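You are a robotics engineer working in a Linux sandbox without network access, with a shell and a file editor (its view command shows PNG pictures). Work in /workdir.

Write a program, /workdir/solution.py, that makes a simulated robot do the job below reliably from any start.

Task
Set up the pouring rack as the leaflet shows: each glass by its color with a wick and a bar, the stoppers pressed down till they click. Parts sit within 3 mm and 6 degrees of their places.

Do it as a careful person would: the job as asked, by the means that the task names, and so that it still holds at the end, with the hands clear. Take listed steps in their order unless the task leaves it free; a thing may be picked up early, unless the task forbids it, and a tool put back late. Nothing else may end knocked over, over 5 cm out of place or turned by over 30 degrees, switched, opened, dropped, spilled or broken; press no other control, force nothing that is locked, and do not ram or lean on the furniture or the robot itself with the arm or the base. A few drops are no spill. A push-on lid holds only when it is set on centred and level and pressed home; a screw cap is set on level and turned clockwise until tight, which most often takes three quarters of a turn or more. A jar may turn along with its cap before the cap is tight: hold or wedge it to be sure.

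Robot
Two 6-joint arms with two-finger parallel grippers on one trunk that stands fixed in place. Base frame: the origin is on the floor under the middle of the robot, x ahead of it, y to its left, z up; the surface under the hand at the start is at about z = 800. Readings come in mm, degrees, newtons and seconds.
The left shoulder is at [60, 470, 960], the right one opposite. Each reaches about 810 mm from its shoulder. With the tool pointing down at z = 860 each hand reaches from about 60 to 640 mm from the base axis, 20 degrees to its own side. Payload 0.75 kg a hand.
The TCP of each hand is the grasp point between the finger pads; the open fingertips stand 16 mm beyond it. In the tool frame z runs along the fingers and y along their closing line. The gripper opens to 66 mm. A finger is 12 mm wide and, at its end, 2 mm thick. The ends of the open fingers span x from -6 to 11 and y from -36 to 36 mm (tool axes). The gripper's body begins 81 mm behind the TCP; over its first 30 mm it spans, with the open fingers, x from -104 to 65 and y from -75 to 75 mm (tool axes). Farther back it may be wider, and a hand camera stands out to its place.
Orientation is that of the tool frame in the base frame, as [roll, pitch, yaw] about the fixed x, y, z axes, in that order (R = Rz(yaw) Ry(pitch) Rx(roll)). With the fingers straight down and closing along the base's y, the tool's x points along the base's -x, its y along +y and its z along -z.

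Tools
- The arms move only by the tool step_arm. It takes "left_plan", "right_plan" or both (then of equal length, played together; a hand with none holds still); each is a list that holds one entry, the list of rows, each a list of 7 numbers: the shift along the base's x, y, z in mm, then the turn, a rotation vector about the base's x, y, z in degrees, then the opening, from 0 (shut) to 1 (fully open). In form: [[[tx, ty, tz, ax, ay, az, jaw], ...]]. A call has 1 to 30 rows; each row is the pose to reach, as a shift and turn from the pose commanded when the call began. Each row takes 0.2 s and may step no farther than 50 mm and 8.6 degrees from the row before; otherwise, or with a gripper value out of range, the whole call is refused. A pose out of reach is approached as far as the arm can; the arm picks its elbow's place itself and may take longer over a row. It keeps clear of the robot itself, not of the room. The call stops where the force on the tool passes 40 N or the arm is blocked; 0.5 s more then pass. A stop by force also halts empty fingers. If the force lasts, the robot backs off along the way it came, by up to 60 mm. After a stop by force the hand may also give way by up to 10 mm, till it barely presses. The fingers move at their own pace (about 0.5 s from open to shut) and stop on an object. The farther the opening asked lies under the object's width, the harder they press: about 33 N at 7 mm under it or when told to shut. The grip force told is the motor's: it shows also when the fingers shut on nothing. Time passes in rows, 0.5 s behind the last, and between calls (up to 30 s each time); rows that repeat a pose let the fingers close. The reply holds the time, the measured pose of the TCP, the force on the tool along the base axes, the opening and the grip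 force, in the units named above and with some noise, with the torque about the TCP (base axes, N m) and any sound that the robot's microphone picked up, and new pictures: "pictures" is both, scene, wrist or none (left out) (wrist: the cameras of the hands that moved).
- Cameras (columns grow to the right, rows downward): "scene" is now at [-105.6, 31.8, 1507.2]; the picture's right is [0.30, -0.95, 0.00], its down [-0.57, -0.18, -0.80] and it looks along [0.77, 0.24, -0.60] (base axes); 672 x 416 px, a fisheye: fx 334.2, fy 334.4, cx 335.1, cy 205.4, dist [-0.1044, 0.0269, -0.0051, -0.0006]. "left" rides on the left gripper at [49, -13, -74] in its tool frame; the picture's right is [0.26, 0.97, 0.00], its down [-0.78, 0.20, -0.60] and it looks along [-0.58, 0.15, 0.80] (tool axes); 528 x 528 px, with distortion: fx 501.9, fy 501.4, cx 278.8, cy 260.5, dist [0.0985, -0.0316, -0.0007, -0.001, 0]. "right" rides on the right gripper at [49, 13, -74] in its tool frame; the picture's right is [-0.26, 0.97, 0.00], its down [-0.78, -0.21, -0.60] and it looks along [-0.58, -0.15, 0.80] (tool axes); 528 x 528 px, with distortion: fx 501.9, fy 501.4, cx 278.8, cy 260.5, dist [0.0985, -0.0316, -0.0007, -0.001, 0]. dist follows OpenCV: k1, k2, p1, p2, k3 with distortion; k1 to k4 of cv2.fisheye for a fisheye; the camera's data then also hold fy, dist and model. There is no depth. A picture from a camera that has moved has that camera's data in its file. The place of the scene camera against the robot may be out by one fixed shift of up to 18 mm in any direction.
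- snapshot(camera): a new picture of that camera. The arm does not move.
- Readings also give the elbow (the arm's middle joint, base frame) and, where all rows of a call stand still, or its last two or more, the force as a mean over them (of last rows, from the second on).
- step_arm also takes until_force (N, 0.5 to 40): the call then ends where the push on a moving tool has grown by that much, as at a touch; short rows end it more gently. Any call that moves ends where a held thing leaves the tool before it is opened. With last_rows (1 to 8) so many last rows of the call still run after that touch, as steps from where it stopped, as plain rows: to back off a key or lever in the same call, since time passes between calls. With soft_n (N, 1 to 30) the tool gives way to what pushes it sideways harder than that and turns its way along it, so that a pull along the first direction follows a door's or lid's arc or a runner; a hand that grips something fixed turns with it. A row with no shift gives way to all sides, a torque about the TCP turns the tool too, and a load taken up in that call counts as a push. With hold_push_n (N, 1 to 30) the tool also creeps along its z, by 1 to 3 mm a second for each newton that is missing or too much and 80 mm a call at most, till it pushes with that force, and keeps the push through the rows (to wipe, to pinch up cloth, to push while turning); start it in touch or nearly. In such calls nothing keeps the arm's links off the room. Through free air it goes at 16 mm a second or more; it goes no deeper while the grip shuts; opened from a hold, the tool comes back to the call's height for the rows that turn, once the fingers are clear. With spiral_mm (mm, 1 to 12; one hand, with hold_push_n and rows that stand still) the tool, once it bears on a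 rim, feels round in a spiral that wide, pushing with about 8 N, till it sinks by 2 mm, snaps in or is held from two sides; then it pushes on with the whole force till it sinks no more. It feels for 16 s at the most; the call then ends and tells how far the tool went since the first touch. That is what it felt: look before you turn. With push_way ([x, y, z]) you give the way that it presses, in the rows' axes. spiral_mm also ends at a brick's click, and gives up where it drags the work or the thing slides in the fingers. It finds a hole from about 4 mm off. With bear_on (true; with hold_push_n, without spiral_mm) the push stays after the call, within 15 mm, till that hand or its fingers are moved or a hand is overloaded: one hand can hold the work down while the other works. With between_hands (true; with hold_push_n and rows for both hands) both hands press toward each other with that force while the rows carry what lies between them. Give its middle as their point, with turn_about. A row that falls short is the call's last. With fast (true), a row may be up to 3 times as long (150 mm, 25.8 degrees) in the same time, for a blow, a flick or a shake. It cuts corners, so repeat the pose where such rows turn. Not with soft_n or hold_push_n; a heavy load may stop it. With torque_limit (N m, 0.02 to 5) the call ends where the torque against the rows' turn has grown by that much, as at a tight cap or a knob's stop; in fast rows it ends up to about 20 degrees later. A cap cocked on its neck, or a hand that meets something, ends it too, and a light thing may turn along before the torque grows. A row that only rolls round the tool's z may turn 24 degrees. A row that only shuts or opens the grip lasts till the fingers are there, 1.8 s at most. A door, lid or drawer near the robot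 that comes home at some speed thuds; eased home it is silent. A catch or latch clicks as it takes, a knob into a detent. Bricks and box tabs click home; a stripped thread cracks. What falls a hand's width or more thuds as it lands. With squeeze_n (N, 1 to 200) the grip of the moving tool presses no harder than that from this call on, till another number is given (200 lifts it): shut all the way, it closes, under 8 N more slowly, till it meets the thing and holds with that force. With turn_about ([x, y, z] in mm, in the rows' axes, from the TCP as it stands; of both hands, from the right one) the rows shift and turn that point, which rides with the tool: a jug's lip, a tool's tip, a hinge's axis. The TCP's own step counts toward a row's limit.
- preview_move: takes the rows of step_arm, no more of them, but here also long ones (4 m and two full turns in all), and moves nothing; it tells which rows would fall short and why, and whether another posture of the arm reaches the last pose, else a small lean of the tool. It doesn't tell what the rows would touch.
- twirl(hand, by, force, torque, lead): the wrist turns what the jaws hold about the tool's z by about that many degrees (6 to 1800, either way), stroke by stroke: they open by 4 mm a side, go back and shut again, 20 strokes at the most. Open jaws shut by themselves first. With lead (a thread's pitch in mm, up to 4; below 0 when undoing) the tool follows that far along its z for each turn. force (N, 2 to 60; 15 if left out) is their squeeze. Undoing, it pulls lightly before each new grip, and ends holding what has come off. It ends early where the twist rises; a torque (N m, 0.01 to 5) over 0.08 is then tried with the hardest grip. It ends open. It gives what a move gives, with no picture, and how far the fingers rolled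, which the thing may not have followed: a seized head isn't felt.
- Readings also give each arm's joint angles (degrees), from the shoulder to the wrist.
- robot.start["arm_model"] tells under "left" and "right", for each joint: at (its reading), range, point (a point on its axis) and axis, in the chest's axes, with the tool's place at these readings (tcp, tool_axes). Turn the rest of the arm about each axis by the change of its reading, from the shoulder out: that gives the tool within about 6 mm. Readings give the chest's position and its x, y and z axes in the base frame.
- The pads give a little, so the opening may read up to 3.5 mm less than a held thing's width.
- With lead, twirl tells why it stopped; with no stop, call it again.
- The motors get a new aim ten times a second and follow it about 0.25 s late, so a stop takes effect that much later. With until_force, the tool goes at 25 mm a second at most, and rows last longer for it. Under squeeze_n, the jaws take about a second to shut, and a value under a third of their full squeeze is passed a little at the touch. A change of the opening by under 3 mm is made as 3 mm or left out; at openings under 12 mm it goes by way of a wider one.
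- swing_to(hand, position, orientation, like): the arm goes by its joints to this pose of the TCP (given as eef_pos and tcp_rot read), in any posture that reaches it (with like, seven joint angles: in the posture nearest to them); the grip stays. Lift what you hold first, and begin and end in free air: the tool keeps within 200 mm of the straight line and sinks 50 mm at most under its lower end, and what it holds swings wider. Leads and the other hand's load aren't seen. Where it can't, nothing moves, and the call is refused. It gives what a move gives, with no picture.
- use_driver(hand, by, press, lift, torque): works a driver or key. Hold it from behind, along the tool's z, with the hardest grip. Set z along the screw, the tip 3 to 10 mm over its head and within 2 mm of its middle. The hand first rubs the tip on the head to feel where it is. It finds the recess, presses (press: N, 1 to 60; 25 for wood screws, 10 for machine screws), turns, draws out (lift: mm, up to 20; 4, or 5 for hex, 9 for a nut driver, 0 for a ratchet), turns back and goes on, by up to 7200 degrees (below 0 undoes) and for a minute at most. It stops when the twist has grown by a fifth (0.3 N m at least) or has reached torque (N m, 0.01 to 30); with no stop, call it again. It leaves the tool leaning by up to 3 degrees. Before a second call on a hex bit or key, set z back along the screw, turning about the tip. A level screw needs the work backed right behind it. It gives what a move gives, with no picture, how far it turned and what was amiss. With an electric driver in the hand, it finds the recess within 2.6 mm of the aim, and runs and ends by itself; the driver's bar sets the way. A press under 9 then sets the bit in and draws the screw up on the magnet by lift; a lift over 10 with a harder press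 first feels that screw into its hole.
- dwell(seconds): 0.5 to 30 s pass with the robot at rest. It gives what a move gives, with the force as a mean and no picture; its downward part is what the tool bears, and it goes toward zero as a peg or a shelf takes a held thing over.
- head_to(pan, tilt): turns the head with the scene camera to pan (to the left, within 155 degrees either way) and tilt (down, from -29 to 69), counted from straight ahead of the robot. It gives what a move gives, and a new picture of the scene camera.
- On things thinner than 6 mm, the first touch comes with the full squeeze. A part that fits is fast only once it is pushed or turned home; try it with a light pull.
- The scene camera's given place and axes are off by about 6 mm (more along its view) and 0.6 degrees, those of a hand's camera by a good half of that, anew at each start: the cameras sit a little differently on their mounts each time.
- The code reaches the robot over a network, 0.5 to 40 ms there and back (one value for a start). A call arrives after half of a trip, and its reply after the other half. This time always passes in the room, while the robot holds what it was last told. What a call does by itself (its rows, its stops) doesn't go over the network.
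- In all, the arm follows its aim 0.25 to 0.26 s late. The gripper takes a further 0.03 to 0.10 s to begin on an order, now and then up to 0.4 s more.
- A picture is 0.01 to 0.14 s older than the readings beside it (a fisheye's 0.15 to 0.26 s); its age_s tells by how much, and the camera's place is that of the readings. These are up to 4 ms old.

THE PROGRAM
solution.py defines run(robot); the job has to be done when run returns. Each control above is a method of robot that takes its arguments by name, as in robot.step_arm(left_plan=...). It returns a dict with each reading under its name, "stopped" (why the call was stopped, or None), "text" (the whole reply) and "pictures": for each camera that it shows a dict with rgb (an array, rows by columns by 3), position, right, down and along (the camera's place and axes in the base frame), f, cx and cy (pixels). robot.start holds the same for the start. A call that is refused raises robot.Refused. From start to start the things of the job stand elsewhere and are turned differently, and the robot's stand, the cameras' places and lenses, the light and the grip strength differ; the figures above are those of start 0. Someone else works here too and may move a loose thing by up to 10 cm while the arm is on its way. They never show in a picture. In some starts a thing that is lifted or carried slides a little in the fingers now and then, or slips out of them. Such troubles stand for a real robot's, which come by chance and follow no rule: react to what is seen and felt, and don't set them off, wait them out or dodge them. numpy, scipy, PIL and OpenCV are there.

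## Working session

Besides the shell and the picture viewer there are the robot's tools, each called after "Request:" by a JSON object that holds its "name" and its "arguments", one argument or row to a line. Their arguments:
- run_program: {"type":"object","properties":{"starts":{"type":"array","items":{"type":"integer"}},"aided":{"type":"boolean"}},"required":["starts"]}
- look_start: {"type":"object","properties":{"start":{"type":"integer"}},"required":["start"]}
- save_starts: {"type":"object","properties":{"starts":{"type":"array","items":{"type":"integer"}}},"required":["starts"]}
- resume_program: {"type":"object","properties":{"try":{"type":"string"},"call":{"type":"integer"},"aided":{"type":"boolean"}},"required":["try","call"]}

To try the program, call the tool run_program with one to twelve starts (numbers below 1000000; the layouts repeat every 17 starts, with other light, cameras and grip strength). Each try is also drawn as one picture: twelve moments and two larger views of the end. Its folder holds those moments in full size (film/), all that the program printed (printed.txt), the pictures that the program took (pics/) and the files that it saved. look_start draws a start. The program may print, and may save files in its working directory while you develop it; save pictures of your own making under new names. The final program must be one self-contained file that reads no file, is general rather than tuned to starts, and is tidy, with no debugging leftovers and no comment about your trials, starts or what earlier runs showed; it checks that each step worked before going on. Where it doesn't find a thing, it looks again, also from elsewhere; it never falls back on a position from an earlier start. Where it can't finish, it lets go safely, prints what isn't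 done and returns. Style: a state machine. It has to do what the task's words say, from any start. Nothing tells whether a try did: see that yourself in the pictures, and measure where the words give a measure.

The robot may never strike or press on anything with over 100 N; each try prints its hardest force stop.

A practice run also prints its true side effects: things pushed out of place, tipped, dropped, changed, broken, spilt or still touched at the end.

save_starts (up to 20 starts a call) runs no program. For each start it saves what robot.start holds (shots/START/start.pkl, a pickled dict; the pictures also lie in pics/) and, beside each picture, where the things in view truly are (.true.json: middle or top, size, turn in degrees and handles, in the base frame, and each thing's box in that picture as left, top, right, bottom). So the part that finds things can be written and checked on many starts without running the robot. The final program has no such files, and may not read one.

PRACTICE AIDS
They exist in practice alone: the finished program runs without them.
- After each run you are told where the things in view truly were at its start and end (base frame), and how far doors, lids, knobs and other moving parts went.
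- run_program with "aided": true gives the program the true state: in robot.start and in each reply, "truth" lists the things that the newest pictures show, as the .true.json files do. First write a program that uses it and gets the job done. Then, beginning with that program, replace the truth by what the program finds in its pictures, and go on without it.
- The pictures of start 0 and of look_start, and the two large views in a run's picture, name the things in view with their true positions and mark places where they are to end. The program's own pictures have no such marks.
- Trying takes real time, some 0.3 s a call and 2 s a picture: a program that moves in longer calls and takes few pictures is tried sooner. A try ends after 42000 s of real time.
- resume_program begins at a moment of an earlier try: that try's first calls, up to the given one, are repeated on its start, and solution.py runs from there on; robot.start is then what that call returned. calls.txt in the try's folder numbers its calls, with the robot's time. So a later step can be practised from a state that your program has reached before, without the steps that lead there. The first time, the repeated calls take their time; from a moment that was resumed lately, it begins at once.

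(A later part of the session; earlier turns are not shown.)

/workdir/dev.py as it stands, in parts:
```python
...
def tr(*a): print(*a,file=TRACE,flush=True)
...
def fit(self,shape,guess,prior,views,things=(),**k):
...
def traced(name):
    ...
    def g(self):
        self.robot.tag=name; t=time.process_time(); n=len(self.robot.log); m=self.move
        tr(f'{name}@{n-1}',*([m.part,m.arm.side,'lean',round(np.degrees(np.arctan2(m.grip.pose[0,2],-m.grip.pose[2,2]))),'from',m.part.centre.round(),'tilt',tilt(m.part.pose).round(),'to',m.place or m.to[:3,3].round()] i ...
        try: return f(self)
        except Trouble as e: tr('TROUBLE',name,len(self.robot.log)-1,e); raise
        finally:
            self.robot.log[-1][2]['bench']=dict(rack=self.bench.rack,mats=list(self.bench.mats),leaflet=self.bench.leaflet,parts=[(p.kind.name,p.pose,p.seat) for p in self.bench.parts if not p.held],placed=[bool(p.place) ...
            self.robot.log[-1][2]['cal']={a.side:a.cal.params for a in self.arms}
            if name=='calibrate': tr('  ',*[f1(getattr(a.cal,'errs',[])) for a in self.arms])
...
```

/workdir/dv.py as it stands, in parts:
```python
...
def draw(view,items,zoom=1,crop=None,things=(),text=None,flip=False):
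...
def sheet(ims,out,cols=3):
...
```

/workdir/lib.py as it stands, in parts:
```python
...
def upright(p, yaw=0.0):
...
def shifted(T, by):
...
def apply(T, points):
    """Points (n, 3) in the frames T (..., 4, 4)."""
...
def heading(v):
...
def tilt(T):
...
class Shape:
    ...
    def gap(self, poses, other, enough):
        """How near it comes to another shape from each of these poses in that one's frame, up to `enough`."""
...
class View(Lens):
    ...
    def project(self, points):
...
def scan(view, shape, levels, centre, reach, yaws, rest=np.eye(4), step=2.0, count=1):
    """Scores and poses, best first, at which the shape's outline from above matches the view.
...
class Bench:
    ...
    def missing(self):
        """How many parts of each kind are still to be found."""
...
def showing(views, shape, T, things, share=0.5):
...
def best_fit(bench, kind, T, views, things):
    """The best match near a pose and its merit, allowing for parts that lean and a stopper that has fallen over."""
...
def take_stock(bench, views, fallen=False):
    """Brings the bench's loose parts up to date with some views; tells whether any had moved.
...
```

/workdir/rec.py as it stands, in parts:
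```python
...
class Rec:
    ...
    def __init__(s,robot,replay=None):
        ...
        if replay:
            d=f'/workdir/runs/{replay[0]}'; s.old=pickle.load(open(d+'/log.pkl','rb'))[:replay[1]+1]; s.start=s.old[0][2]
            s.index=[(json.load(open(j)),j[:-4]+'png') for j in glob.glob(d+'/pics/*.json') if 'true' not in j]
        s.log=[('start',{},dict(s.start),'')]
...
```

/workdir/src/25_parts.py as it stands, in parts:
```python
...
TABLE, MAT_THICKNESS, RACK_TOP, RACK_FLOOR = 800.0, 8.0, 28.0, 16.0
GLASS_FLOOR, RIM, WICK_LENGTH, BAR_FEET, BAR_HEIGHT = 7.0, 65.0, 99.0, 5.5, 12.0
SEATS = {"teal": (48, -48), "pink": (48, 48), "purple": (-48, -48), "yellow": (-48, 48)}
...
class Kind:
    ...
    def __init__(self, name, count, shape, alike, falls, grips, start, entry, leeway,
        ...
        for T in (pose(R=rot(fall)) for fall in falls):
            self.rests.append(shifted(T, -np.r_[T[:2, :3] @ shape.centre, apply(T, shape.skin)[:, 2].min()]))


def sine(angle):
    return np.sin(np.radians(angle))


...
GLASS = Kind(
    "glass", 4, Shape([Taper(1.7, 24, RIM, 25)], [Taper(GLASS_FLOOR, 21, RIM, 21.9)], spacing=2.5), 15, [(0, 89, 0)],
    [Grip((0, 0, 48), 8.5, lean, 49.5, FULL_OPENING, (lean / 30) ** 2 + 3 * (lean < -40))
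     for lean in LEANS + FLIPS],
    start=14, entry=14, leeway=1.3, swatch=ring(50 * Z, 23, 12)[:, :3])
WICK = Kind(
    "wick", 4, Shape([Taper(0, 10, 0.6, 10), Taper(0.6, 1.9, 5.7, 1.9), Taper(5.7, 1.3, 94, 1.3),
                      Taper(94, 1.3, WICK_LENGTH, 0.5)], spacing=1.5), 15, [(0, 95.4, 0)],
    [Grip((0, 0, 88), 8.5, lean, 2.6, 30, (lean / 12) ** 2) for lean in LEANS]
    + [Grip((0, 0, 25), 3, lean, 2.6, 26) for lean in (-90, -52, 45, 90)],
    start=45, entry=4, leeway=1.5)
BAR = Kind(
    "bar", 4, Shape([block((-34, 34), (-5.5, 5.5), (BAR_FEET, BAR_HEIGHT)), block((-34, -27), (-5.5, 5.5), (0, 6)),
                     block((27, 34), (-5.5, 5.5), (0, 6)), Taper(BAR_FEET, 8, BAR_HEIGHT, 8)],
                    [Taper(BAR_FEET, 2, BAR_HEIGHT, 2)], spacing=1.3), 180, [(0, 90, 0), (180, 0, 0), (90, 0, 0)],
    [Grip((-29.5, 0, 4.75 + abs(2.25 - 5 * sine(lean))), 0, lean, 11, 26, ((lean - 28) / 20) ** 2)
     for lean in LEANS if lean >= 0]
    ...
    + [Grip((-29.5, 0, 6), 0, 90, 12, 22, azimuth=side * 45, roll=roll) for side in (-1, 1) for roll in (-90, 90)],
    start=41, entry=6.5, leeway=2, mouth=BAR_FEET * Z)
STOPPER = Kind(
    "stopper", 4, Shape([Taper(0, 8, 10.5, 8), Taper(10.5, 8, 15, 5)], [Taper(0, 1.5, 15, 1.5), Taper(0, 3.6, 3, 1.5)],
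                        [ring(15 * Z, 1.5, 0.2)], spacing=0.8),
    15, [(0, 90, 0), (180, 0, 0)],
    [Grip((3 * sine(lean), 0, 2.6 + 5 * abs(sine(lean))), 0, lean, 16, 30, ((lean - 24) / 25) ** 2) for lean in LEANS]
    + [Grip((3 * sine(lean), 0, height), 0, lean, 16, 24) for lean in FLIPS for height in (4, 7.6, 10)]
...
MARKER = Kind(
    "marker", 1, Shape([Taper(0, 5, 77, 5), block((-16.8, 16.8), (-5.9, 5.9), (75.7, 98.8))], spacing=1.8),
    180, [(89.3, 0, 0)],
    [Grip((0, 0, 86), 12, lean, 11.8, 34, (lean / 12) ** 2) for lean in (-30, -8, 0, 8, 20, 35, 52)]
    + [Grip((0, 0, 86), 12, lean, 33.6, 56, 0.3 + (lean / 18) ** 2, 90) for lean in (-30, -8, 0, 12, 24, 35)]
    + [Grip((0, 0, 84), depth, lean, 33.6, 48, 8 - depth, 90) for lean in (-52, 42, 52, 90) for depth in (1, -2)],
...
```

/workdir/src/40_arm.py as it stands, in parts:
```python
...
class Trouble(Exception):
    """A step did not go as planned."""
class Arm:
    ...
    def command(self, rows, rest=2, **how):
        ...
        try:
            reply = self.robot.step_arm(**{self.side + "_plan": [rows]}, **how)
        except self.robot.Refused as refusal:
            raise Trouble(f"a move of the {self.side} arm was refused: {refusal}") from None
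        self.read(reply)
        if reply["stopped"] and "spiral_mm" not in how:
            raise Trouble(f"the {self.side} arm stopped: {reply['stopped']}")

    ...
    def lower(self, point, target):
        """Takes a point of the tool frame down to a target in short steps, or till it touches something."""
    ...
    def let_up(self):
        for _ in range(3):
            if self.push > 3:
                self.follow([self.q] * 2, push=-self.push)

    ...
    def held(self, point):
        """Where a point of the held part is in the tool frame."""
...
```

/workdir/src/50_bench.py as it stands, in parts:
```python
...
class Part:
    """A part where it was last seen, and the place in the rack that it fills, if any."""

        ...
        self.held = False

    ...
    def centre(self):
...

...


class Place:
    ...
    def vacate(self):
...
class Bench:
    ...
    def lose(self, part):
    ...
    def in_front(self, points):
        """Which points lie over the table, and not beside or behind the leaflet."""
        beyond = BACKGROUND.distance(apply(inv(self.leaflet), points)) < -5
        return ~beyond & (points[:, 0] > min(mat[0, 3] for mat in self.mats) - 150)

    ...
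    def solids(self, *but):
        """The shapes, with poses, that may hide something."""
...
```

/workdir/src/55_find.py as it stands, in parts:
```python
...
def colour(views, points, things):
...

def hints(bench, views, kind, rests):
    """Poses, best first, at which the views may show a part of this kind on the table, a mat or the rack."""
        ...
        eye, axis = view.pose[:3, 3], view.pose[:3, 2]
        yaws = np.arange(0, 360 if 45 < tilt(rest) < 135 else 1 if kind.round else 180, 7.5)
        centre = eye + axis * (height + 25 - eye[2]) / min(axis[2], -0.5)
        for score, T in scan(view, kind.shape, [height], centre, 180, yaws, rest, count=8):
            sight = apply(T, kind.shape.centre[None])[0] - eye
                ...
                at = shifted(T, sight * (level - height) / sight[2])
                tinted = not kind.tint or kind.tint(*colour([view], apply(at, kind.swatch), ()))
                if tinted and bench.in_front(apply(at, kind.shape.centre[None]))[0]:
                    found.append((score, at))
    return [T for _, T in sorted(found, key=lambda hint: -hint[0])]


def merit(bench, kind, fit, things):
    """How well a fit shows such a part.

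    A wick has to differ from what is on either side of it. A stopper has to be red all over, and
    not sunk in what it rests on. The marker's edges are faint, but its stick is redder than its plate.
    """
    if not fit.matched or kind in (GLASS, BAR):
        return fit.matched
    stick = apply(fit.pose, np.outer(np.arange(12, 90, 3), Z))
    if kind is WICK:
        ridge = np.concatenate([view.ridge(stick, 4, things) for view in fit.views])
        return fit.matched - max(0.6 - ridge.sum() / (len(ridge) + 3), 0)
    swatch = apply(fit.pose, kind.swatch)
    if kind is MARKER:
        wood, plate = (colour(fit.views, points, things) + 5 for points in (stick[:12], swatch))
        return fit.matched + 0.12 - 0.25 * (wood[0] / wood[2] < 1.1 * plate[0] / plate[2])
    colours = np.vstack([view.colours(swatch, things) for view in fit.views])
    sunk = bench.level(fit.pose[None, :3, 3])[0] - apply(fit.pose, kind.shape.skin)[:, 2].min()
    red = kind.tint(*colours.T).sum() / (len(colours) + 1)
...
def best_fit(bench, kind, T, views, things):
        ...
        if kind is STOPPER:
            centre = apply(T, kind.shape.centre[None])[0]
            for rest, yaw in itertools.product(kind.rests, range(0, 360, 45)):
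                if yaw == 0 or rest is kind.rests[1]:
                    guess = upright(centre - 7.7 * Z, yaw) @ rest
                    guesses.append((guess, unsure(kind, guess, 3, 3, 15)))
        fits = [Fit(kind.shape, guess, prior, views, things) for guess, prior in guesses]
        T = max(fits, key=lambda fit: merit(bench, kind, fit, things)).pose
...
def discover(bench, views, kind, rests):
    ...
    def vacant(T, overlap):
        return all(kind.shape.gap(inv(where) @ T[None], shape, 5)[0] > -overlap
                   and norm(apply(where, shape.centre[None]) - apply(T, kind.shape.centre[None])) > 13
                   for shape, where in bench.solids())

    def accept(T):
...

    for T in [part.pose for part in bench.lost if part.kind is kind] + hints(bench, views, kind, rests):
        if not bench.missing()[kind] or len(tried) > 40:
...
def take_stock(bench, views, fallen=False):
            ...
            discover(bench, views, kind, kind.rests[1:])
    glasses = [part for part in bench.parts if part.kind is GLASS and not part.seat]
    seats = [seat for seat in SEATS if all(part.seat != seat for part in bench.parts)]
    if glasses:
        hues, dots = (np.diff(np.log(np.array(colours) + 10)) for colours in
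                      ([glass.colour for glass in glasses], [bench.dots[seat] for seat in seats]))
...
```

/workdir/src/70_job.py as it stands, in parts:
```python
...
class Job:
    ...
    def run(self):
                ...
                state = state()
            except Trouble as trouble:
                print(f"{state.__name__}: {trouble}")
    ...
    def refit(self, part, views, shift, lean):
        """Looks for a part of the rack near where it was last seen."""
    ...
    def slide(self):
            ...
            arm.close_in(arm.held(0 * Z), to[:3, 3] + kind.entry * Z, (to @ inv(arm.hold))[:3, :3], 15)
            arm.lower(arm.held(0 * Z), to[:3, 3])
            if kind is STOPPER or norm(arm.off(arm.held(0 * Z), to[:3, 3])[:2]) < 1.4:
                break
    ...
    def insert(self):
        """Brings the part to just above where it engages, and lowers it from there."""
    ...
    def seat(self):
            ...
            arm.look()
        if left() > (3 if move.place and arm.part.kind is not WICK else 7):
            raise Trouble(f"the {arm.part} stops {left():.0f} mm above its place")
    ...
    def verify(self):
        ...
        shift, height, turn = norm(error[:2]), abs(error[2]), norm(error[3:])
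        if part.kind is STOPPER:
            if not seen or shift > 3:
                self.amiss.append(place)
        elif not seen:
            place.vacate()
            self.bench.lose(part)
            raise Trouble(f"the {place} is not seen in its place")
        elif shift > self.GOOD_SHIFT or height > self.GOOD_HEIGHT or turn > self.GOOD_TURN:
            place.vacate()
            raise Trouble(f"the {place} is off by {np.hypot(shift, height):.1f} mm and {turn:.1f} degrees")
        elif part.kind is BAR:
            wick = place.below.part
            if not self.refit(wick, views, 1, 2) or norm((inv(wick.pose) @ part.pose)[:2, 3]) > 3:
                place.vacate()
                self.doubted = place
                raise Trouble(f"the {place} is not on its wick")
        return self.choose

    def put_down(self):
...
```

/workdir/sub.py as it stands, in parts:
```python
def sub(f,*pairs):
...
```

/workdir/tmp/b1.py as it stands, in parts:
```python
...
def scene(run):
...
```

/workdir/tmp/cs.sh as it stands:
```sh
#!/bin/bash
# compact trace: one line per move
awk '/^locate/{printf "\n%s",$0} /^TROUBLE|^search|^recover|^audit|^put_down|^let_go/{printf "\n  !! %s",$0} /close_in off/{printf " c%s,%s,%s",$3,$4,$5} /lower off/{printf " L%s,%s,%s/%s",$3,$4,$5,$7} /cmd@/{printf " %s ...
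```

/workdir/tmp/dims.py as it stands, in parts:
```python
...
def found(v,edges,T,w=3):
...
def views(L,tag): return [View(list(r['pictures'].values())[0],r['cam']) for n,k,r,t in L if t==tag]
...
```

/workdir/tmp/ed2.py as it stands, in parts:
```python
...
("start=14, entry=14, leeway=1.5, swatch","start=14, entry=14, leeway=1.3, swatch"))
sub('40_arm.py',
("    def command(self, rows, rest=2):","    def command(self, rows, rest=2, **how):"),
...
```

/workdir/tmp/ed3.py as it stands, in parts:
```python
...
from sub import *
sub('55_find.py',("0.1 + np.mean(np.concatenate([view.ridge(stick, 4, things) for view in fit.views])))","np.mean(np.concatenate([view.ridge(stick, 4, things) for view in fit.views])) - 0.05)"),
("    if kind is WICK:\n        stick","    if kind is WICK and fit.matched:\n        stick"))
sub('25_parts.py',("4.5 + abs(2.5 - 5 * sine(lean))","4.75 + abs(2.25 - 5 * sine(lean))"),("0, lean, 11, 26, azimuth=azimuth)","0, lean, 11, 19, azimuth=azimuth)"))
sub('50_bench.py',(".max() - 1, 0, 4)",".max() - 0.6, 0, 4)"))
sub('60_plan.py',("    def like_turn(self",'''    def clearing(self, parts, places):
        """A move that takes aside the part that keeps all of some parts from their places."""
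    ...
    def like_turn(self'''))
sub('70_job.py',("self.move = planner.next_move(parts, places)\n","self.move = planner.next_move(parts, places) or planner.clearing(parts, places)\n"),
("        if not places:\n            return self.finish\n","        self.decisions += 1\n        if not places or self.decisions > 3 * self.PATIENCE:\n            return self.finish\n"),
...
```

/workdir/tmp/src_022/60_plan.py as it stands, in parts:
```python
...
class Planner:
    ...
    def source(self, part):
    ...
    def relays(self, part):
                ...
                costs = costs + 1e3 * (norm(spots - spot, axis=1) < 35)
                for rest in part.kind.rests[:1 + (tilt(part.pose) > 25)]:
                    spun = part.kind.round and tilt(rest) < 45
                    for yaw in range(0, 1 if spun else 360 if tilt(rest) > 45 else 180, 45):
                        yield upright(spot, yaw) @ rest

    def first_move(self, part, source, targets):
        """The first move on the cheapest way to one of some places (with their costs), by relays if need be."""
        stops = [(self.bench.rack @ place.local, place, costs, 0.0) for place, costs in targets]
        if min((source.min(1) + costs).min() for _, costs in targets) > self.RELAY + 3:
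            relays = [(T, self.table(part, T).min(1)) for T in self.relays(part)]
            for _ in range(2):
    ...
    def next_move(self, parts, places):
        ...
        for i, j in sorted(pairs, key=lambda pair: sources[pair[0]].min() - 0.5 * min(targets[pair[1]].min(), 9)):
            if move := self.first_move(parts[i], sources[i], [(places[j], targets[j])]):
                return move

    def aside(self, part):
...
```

```bash
cd /workdir; cp -r src tmp/src_023; cat > tmp/e24.py <<'E'
import sys; sys.path.insert(0,'/workdir')
from sub import *
sub('25_parts.py',
("""    start=41, entry=6.5, leeway=2, mouth=BAR_FEET * Z)""",
"""    start=41, entry=6.5, leeway=2, mouth=BAR_FEET * Z, swatch=[(x, 0, 9) for x in (-24, -17, -10, 10, 17, 24)],
    tint=lambda red, green, blue: (red > 80) & (red > 0.93 * green))"""))
sub('50_bench.py',
("""(points[:, 0] > min(mat[0, 3] for mat in self.mats) - 150)""","""(points[:, 0] > np.mean(self.mats, 0)[0, 3] - 135)"""),
('''    """A part where it was last seen, and the place in the rack that it fills, if any."""''',
 '''    """A part where it was last seen, the seat that it is meant for and the place that it fills, if any."""'''))
sub('55_find.py',
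('''def merit(bench, kind, fit, things):
    """How well a fit shows such a part.

    A wick has''','''def strays(bench, views, kind):
    """Poses of lost parts: where they were and, for those that stood above the rack, near there at the same height."""
    poses = [part.pose for part in bench.lost if part.kind is kind]
    return poses + [T for was in poses if was[2, 3] > TABLE + RACK_TOP + 20 and tilt(was) < 15 for view in views[:4]
                    for _, T in scan(view, kind.shape, [was[2, 3]], was[:2, 3], 30, kind.yaws(np.eye(4)))]


def merit(bench, kind, fit, things):
    """How well a fit shows such a part.

    A bar has to be pale. A wick has'''),
("""        yaws = np.arange(0, 360 if 45 < tilt(rest) < 135 else 1 if kind.round else 180, 7.5)
""",""),
("""centre, 180, yaws, rest, count=8)""","""centre, 180, kind.yaws(rest), rest, count=8)"""),
("""    if not fit.matched or kind in (GLASS, BAR):
        return fit.matched
    stick = apply(fit.pose, np.outer(np.arange(12, 90, 3), Z))
""","""    if not fit.matched or kind is GLASS:
        return fit.matched
    stick, swatch = apply(fit.pose, np.outer(np.arange(12, 90, 3), Z)), apply(fit.pose, kind.swatch)
    if kind is BAR:
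        return fit.matched - 0.3 * (not kind.tint(*colour(fit.views, swatch, things)))
"""),
("""    swatch = apply(fit.pose, kind.swatch)
    if kind is MARKER:""","""    if kind is MARKER:"""),
("""        return all(kind.shape.gap(inv(where) @ T[None], shape, 5)[0] > -overlap
                   and norm(apply(where, shape.centre[None]) - apply(T, kind.shape.centre[None])) > 13
                   for shape, where in bench.solids())
""","""        centre = apply(T, kind.shape.centre[None])
        return bench.in_front(centre)[0] and all(
            kind.shape.gap(inv(where) @ T[None], shape, 5)[0] > -overlap
            and norm(apply(where, shape.centre[None]) - centre) > 13
            for shape, where in bench.solids() if not (kind is BAR and shape is WICK.shape))
"""),
("""                tinted = not kind.tint or kind.tint(*colour([view], apply(at, kind.swatch), ()))
                if tinted and bench.in_front(apply(at, kind.shape.centre[None]))[0]:
""","""                if not kind.tint or kind.tint(*colour([view], apply(at, kind.swatch), ())):
"""),
("""    for T in [part.pose for part in bench.lost if part.kind is kind] + hints(bench, views, kind, rests):""",
 """    for T in strays(bench, views, kind) + hints(bench, views, kind, rests):"""),
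("""    glasses = [part for part in bench.parts if part.kind is GLASS and not part.seat]
    seats = [seat for seat in SEATS if all(part.seat != seat for part in bench.parts)]
    if glasses:
""","""    taken = [part.seat for part in bench.parts if part.kind is GLASS]
    if glasses := [part for part in bench.parts if part.kind is GLASS and not part.seat]:
        seats = [seat for seat in SEATS if seat not in taken]
"""))
sub('25_parts.py',
("""            self.rests.append(shifted(T, -np.r_[T[:2, :3] @ shape.centre, apply(T, shape.skin)[:, 2].min()]))
""","""            self.rests.append(shifted(T, -np.r_[T[:2, :3] @ shape.centre, apply(T, shape.skin)[:, 2].min()]))

    def yaws(self, rest, step=7.5):
        \"\"\"The turns that make a difference to it as it rests so.\"\"\"
        return np.arange(0, 360 if 45 < tilt(rest) < 135 else 1 if self.round else 180, step)
"""))
sub('60_plan.py',
("""                for rest in part.kind.rests[:1 + (tilt(part.pose) > 25)]:
                    spun = part.kind.round and tilt(rest) < 45
                    for yaw in range(0, 1 if spun else 360 if tilt(rest) > 45 else 180, 45):
                        yield upright(spot, yaw) @ rest
""","""                for rest in part.kind.rests[:1 + (tilt(part.pose) > 25)]:
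                    yield from upright(spot, part.kind.yaws(rest, 45)) @ rest
"""),
("""            if move := self.first_move(parts[i], sources[i], [(places[j], targets[j])]):
                return move
""","""            if move := self.first_move(parts[i], sources[i], places[j], targets[j]):
                parts[i].seat = parts[i].seat or places[j].seat
                return move
"""),
("""    def first_move(self, part, source, targets):
        \"\"\"The first move on the cheapest way to one of some places (with their costs), by relays if need be.\"\"\"
        stops = [(self.bench.rack @ place.local, place, costs, 0.0) for place, costs in targets]
        if min((source.min(1) + costs).min() for _, costs in targets) > self.RELAY + 3:
""","""    def first_move(self, part, source, place, target):
        \"\"\"The first move on a part's cheapest way to a place, given the costs at both ends; by relays if need be.\"\"\"
        stops = [(self.bench.rack @ place.local, place, target, 0.0)]
        if (source.min(1) + target).min() > self.RELAY + 3:
"""))
sub('40_arm.py',
("""            if self.push > 3:
                self.follow""","""            if self.push > 2:
                self.follow"""),
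("""        try:
            reply = self.robot.step_arm(**{self.side + "_plan": [rows]}, **how)
        except self.robot.Refused as refusal:
            raise Trouble(f"a move of the {self.side} arm was refused: {refusal}") from None
""","""        reply = self.robot.step_arm(**{self.side + "_plan": [rows]}, **how)
"""))
sub('70_job.py',
("""            except Trouble as trouble:""","""            except (Trouble, self.robot.Refused, ValueError, IndexError) as trouble:"""),
("""            arm.lower(arm.held(0 * Z), to[:3, 3])
            if kind is STOPPER""","""            arm.lower(arm.held(0 * Z), to[:3, 3] + 1.2 * Z)
            if kind is STOPPER"""),
("""(3 if move.place and arm.part.kind is not WICK else 7)""","""(3.5 if move.place else 7)"""),
("""        if part.kind is STOPPER:
            if not seen or shift > 3:
                self.amiss.append(place)
        elif not seen:
            place.vacate()
            self.bench.lose(part)
            raise Trouble(f"the {place} is not seen in its place")
        elif shift > self.GOOD_SHIFT or height > self.GOOD_HEIGHT or turn > self.GOOD_TURN:
            place.vacate()
            raise Trouble(f"the {place} is off by {np.hypot(shift, height):.1f} mm and {turn:.1f} degrees")
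        elif part.kind is BAR:
            wick = place.below.part
            if not self.refit(wick, views, 1, 2) or norm((inv(wick.pose) @ part.pose)[:2, 3]) > 3:
                place.vacate()
                self.doubted = place
                raise Trouble(f"the {place} is not on its wick")
        return self.choose
""","""        wick = place.below.part if part.kind is BAR else None
        if part.kind is STOPPER:
            self.amiss += [place] if not seen or shift > 3 else []
            return self.choose
        if not seen:
            self.bench.lose(part)
            fault = "is not seen in its place"
        elif shift > self.GOOD_SHIFT or height > self.GOOD_HEIGHT or turn > self.GOOD_TURN:
            fault = f"is off by {np.hypot(shift, height):.1f} mm and {turn:.1f} degrees"
        elif wick and not (self.refit(wick, views, 1, 2) and norm((inv(wick.pose) @ part.pose)[:2, 3]) < 3):
            fault = "is not on its wick"
        else:
            return self.choose
        place.vacate()
        self.doubted = place if wick else None
        raise Trouble(f"the {place} {fault}")
"""))
sub('/workdir/dev.py',
("""        except Trouble as e: tr('TROUBLE',name,len(self.robot.log)-1,e); raise
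""","""        except Trouble as e: tr('TROUBLE',name,len(self.robot.log)-1,e); raise
        except Exception as e:
            import traceback; tr('TROUBLE EXC',name,traceback.format_exc()); print('EXC',traceback.format_exc()[-600:]); raise
"""))
E
python3 tmp/e24.py && python3 build.py rec.py dev.py && cd tmp && export OMP_NUM_THREADS=1 OPENBLAS_NUM_THREADS=1 && time python3 b1.py 023_start28 023_start40 021_start31 023_start41 && cat sim.py
```

```text
3_start28 26v 41s | g 0.85 0.00 | b 0.66 0.64 MISS1 | s 0.86 0.00 | m 0.93 0.00 | w 0.82 0.07 MISS1
3_start40 27v 26s | g 0.89 0.00 | b 0.76 0.00 | s 0.84 0.00 | m 0.95 0.00 | w 0.82 -0.00
1_start31 18v 21s | g 0.89 0.00 | b 0.80 0.00 | s 0.99 0.00 | m 1.01 0.00 | w 0.87 0.45
3_start41 27v 42s | g 0.69 0.35 | b 0.85 0.00 | s 0.80 0.00 | m 0.95 0.00 | w 0.78 -0.00
"""offline planner test from the truth"""
import sys; sys.path.insert(0,'/workdir')
from dv import *
class Fake:
    def __init__(s,start): s.start=start
def truth(s):
    L=head(s); T={}
    for n,kw,r,tag in L:
        for t in r.get('truth',[]): T[(t['name'],tuple(np.round(np.array(t['centre'])/3)))]=t
    return list(T.values())
def parts_of(tr):
    out=[]
    for t in tr:
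        k=KIND.get(t['name'].split()[-1])
        if not k: continue
        p=Part(k,None); R=about(Z,t['yaw'])
        if t['tilt']>45: R=R@about(Y,90)
        elif k is GLASS and t['tilt']>5: R=about(X,-t['tilt'])
        p.pose=pose(t['centre'],R)@pose(-k.shape.centre*[0,0,1])
        if k is GLASS: p.seat=t['name'].split()[0]
        if k is BAR and t['tilt']>3: p.pose[2,3]=808
        if t['tilt']==0: p.pose[2,3]=t['foot_top_z'][0]
        if k is STOPPER and t['tilt']>45: p.pose[2,3]=round((t['centre'][2])/8)*8
        out.append(p)
    return out
def bench_of(s):
    L=head(s); tr=truth(s); b=Bench()
    t=[t for t in tr if t['name']=='pouring rack'][0]; b.rack=upright([*t['centre'][:2],800],t['yaw']+90)
    p=L[3][2]['pictures']['scene']; v=View(p,camera_pose(p)); f=find_rack(v,(400,-40),240,range(0,360,4)); v.pose[:3,3]+=b.rack[:3,3]-f.pose[:3,3]
    fs=[find_mat(v,b.rack[:2,3]+[0,sd*300]) for sd in(1,-1)]; b.mats=[upright([*f.pose[:2,3],800],heading(f.pose[:3,0])) for f in fs]; b.info=[(f.pose[:2,3].round().tolist(),round(f.matched,2)) for f in fs]
    b.leaflet=b.mats[1]@pose([130,28,0]); b.parts=parts_of(tr); b.written_off=b.missing()
    return b,[Arm(Fake(L[0][2]),sd) for sd in('left','right')]
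if __name__=='__main__':
  for s in map(int,sys.argv[1].split(',')):
    b,arms=bench_of(s); P=Planner(b,arms); o=f'{s}: n={len(b.parts)} '; t0=time.time()
    for step in leaflet_steps():
        for _ in range(12):
            places=[p for p in step if not p.part]; parts=[p for p in b.parts if p.kind is step[0].kind and not p.place]
            if not places or not parts: break
            m=P.next_move(parts,places)
            if not m: o+=f' FAIL[{[(str(p),p.centre.round().tolist()) for p in parts]}]'; break
            lean=round(np.degrees(np.arcsin(np.clip(m.grip.pose[2,0],-1,1))))
            c=P.source(m.part)[arms.index(m.arm),:,m.part.kind.grips.index(m.grip)].min()
            c2=P.table(m.part,m.to)[arms.index(m.arm),:,m.part.kind.grips.index(m.grip)].min()
            o+=f" {m.part.kind.name[0]}{m.arm.side[0].upper()}{lean}>{m.place.seat[:2] if m.place and m.place.seat else m.to[:2,3].round().astype(int).tolist()}({c:.0f},{c2:.0f})"
            m.part.pose=m.to
            if m.place: m.place.part=m.part; m.part.place=m.place
        o+=' |'
    print(o,'%.0fs'%(time.time()-t0),flush=True)
real	1m25.477s
user	2m10.918s
sys	0m2.517s
```

```bash
cd /workdir/tmp; export OMP_NUM_THREADS=1 OPENBLAS_NUM_THREADS=1; bash cs.sh ../runs/023_start28 | cut -c1-150 | head -8; cat > q.py <<'E'
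from b1 import *
b,views,truth=scene('023_start28'); take_stock(b,views)
print(b.missing().items() and [(k.name,n) for k,n in b.missing().items()])
print([m[:2,3] for m in b.mats])
for k,c,t in truth:
    if k in('bar','wick'): print(k,c,t,min(norm((p.centre-c)[:2]) for p in b.parts if p.kind.name==k).round())
E
python3 q.py
```

```text
  !! search@113
@206 pink glass left lean -15 to glass c-1.0,0.9,-1.6 c0.8,0.1,0.2 c0.8,-0.1,2.4 L-0.6,1.4,-6.2/4.5 spiral8.53 V0.87/0.84:-0.4,0.5,0.1,-0.0,-0.1,-0.0
@245 yellow glass left lean 0 to glass c-0.1,-1.0,0.9 c-0.2,1.7,0.1 c0.0,-0.6,0.2 L-0.2,0.7,-0.3/0.4 V0.90/0.90:0.2,-0.7,-0.4,0.0,-0.1,-0.0
@284 teal glass left lean 35 to glass c0.2,0.4,-0.3 c-0.3,0.3,-2.6 L-1.1,0.0,-0.5/1.6 V0.89/0.75:0.6,0.4,0.4,-0.1,0.0,0.0
@320 purple glass left lean 24 to glass c-0.3,-1.1,-0.3 c0.1,2.0,1.4 c-0.7,0.3,0.3 L-0.3,-0.8,0.2/1.0 V0.94/0.94:0.4,0.9,0.0,-0.2,0.0,-0.0
@362 wick left lean -15 to wick c0.1,-0.0,-0.0 c1.0,-1.1,0.5 c-0.4,-0.9,-0.0 c-0.2,0.7,0.1 L-1.0,1.0,-0.4/3.8 V0.87/0.85:0.5,-0.3,-0.7,0.0,-0.2,0.0
@407 wick left lean 0 tilt 3.0 to wick c-0.1,-0.3,-0.1 c0.0,-1.0,-1.2 L-1.4,1.5,-2.1/7.6 V0.71/0.61:0.9,-0.3,0.6,-0.1,0.1,-0.0
[('bar', 1), ('wick', 1)]
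[array([413., 250.]), array([ 425., -319.])]
wick [352. 361. 857.] 0 3.0
bar [ 474. -197.  814.] 0 1.0
wick [358. 284. 857.] 0 3.0
bar [ 448. -275.  814.] 0 3.0
wick [364. 206. 857.] 0 2.0
bar [ 473. -317.  814.] 0 50.0
wick [371. 129. 857.] 0 79.0
bar [ 471. -377.  814.] 0 3.0
```

```bash
cd /workdir/tmp; export OMP_NUM_THREADS=1 OPENBLAS_NUM_THREADS=1; cat > q.py <<'E'
from b1 import *
np.set_printoptions(precision=2)
b,views,truth=scene('023_start28'); take_stock(b,views)
ims=[]
for kind,c in ((BAR,(473,-317,808)),(WICK,(371,129,808))):
    H=hints(b,views,kind,kind.rests[:1])
    near=[(i,T) for i,T in enumerate(H) if norm(T[:2,3]-c[:2])<12]
    print(kind.name,len(H),[(i,T[:3,3].round().tolist(),heading(T[:3,0]).round()) for i,T in near][:5])
    T=near[0][1] if near else upright(c,0)
    seen=showing(views,kind.shape,T,b.solids()); T,s=best_fit(b,kind,T,seen,b.solids()); print(len(seen),s,T[:3,3])
    for v in seen[:4]:
        ims.append(draw(v,[(kind.shape,T)],1.5,(v.project(apply(T,kind.shape.centre[None]))[0],100),b.solids()))
sheet(ims,'a.png',4)
E
python3 q.py
```

```text
bar 199 [(0, [469.0, -317.0, 808.0], np.float64(0.0)), (2, [469.0, -315.0, 808.0], np.float64(0.0)), (4, [469.0, -315.0, 808.0], np.float64(0.0)), (8, [469.0, -317.0, 808.0], np.float64(0.0)), (16, [471.0, -316.0, 808.0], np.float64(0.0))]
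8 0.5953791469194313 [ 469.59 -316.31  807.54]
wick 218 [(189, [370.0, 130.0, 808.0], np.float64(0.0)), (195, [372.0, 130.0, 808.0], np.float64(0.0))]
6 0.7915309446254072 [371.71 129.15 809.34]
```

View /workdir/tmp/a.png

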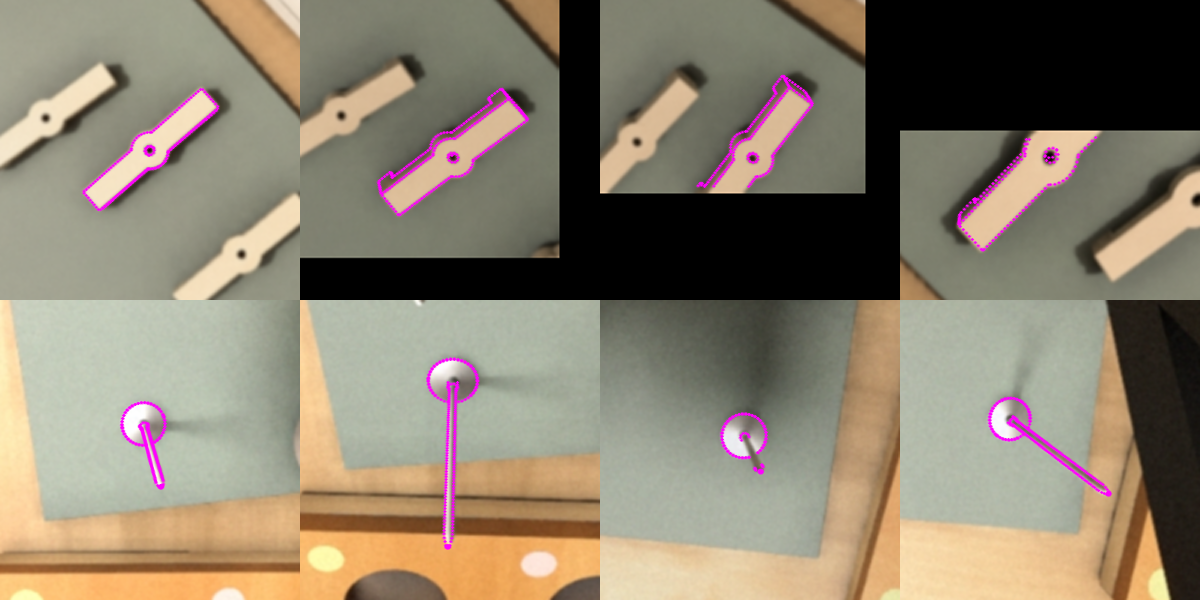

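```bash
cd /workdir; cat > tmp/e25.py <<'E'
import sys; sys.path.insert(0,'/workdir')
from sub import *
sub('55_find.py',
("""                if not kind.tint or kind.tint(*colour([view], apply(at, kind.swatch), ())):
                    found.append((score, at))
""","""                if kind is WICK:
                    found.append((score + streak([view], at, ()), at))
                elif not kind.tint or kind.tint(*colour([view], apply(at, kind.swatch), ())):
                    found.append((score, at))
"""),
('''def hints(bench''','''def streak(views, T, things):
    """The share of a wick at T that differs from what is on either side of it."""
    ridge = np.concatenate([view.ridge(apply(T, WICK.swatch), 4, things) for view in views])
    return ridge.sum() / (len(ridge) + 3)


def hints(bench'''),
("""    stick, swatch = apply(fit.pose, np.outer(np.arange(12, 90, 3), Z)), apply(fit.pose, kind.swatch)
    if kind is BAR:
        return fit.matched - 0.3 * (not kind.tint(*colour(fit.views, swatch, things)))
    if kind is WICK:
        ridge = np.concatenate([view.ridge(stick, 4, things) for view in fit.views])
        return fit.matched - max(0.6 - ridge.sum() / (len(ridge) + 3), 0)
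    if kind is MARKER:
        wood, plate = (colour(fit.views, points, things) + 5 for points in (stick[:12], swatch))
""","""    if kind is WICK:
        return fit.matched - max(0.6 - streak(fit.views, fit.pose, things), 0)
    swatch = apply(fit.pose, kind.swatch)
    if kind is BAR:
        return fit.matched + (0.08 if kind.tint(*colour(fit.views, swatch, things)) else -0.3)
    if kind is MARKER:
        stick = apply(fit.pose, np.outer(np.arange(12, 46, 3), Z))
        wood, plate = (colour(fit.views, points, things) + 5 for points in (stick, swatch))
"""),
("""    A bar has to be pale. A wick has to differ from what is on either side of it. A stopper has to be red all over, and
    not sunk in what it rests on. The marker's edges are faint, but its stick is redder than its plate.
""","""    A wick has to show as a streak, and a bar has to be pale. A stopper has to be red all over, and
    not sunk in what it rests on. The marker's edges are faint, but its stick is redder than its plate.
"""))
sub('25_parts.py',("    start=45, entry=4, leeway=1.5)","    start=45, entry=4, leeway=1.5, swatch=np.outer(np.arange(12, 90, 3), Z))"))
E
python3 tmp/e25.py && python3 build.py rec.py dev.py && cd tmp && export OMP_NUM_THREADS=1 OPENBLAS_NUM_THREADS=1 && time python3 b1.py $(ls ../runs | grep -E '^02[13]_' | while read r; do [ -f ../runs/$r/log.pkl ] && echo $r; done)
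```

```text
1_start19 19v 21s | g 0.87 0.00 | b 0.92 0.00 | s 1.04 0.00 | m 0.99 0.00 | w 0.83 0.00
1_start20 17v 19s | g 0.91 0.00 | b 0.85 0.00 | s 0.77 0.00 | m 0.94 0.00 | w 0.90 0.00
1_start22 17v 18s | g 0.83 0.00 | b 0.83 0.00 | s 0.99 0.00 | m 0.99 0.00 | w 0.76 0.00
1_start24 17v 19s | g 0.83 0.00 | b 0.89 0.00 | s 0.82 0.00 | m 1.02 0.00 | w 0.88 0.00
1_start25 19v 22s | g 0.85 0.00 | b 0.92 0.00 | s 1.03 0.00 | m 1.03 0.00 | w 0.82 0.00
1_start26 17v 18s | g 0.90 0.00 | b 0.85 0.00 | s 0.92 0.00 | m 0.96 0.00 | w 0.84 0.00
1_start27 18v 19s | g 0.87 0.00 | b 0.89 0.00 | s 0.80 0.00 | m 0.99 -0.02 | w 0.77 0.00
1_start28 17v 33s | g 0.82 0.00 | b 0.75 0.61 | s 0.69 0.00 | m 0.85 0.37 | w 0.80 0.00
1_start29 18v 18s | g 0.88 0.00 | b 0.88 0.00 | s 0.85 0.00 | m 1.02 0.00 | w 0.86 0.00
1_start31 18v 20s | g 0.89 0.00 | b 0.88 0.00 | s 0.99 0.00 | m 1.01 0.00 | w 0.87 0.00
1_start32 16v 20s | g 0.82 0.00 | b 0.84 0.00 | s 0.78 1.02 FALSE[ 327. -498.  808.]t1v3 MISS1 | m 0.90 0.00 | w 0.81 0.00
1_start33 17v 22s | g 0.89 0.00 | b 0.91 0.00 | s 1.00 0.00 | m 0.00 0.55 MISS1 | w 0.83 0.00
3_start22 28v 36s | g 0.81 0.00 | b 0.82 0.00 | s 0.93 0.00 | m 0.84 0.38 | w 0.65 0.12
3_start26 26v 25s | g 0.89 0.00 | b 0.87 0.00 | s 0.97 0.00 | m 0.97 0.00 | w 0.84 -0.25
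3_start28 26v 35s | g 0.85 0.00 | b 0.68 0.72 | s 0.86 0.00 | m 0.93 0.00 | w 0.79 0.00
3_start29 27v 30s | g 0.82 0.00 | b 0.84 0.00 | s 0.82 0.98 FALSE[ 366. -462.  815.]t1v6 MISS1 | m 1.00 0.00 | w 0.77 0.00
3_start33 26v 23s | g 0.89 0.00 | b 0.90 0.00 | s 1.02 0.00 | m 1.01 0.00 | w 0.84 0.00
3_start34 24v 34s | g 0.84 0.00 | b 0.81 0.00 | s 0.82 0.00 | m 0.85 0.00 | w 0.72 -0.00
3_start35 26v 23s | g 0.87 0.00 | b 0.93 0.00 | s 1.00 0.00 | m 1.00 0.00 | w 0.79 0.00
3_start38 26v 22s | g 0.86 0.00 | b 0.85 0.00 | s 0.81 0.00 | m 1.00 0.00 | w 0.84 0.00
3_start40 27v 22s | g 0.89 0.00 | b 0.84 0.00 | s 0.84 0.00 | m 0.95 0.00 | w 0.83 0.00
3_start41 27v 38s | g 0.69 0.35 | b 0.93 0.00 | s 0.80 0.00 | m 0.95 0.00 | w 0.77 0.00
3_start47 26v 21s | g 0.83 0.00 | b 0.89 0.00 | s 0.82 0.00 | m 0.98 0.00 | w 0.77 0.00
3_start48 27v 22s | g 0.87 0.00 | b 0.88 0.00 | s 0.85 0.00 | m 1.00 0.00 | w 0.81 0.00
real	5m15.508s
user	9m55.049s
sys	0m3.012s
```

Request:
{"name": "run_program", "arguments": {
  "starts": [28],
  "aided": true
}}

```text
start 28: the program ran to its end; ended at 1411 s after 901 calls; force stops 0; side effects: none; picture: runs/024_start28/film.png
truly, at the start (base frame, mm): pouring rack middle [401.0, -38.0, 814.0], turned -93.0 degrees; pink votive glass middle [479.0, 115.0, 841.0], turned 13.0 degrees; votive wick middle [367.0, 358.0, 857.0], turned -86.0 degrees; wick bar middle [484.0, -201.0, 814.0], turned -1.0 degrees; teal votive glass middle [433.0, 393.0, 841.0], turned -17.0 degrees; votive wick middle [372.0, 281.0, 857.0], turned -86.0 degrees; wick bar middle [458.0, -279.0, 814.0], turned -8.0 degrees; yellow votive glass middle [473.0, 210.0, 841.0], turned -86.0 degrees; votive wick middle [378.0, 203.0, 857.0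], turned -86.0 degrees; wick bar middle [482.0, -321.0, 814.0], turned -1.0 degrees; purple votive glass middle [461.0, 281.0, 841.0], turned -76.0 degrees; votive wick middle [384.0, 125.0, 857.0], turned -86.0 degrees; wick bar middle [480.0, -381.0, 814.0], turned -1.0 degrees; scent marker middle [321.0, -271.0, 849.0], turned 126.0 degrees; wick stopper middle [345.0, -222.0, 815.0], turned 70.0 degrees; wick stopper middle [320.0, -317.0, 807.0], turned -169.0 degrees
truly, at the end (base frame, mm): pouring rack middle [401.0, -38.0, 814.0], turned -93.0 degrees; pink votive glass middle [451.0, 8.0, 849.0], turned 56.0 degrees; votive wick middle [351.0, -84.0, 871.0], turned 141.0 degrees; wick bar middle [451.0, 8.0, 882.0], turned 88.0 degrees; teal votive glass middle [446.0, -88.0, 849.0], turned 130.0 degrees; wick bar middle [354.0, 12.0, 882.0], turned -93.0 degrees; yellow votive glass middle [354.0, 13.0, 849.0], turned -148.0 degrees; votive wick middle [354.0, 12.0, 871.0], turned -177.0 degrees; wick bar middle [352.0, -84.0, 882.0], turned 87.0 degrees; purple votive glass middle [352.0, -85.0, 849.0], turned 86.0 degrees; wick bar middle [446.0, -87.0, 882.0], turned 88.0 degrees; scent marker middle [402.0, -38.0, 865.0], turned 87.0 degrees; bar board middle [436.0, -325.0, 810.0], turned -91.0 degrees; glass board middle [425.0, 246.0, 804.0], turned -86.0 degrees
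The rack is set up.
calls 902 cpu 75 MB 189
```

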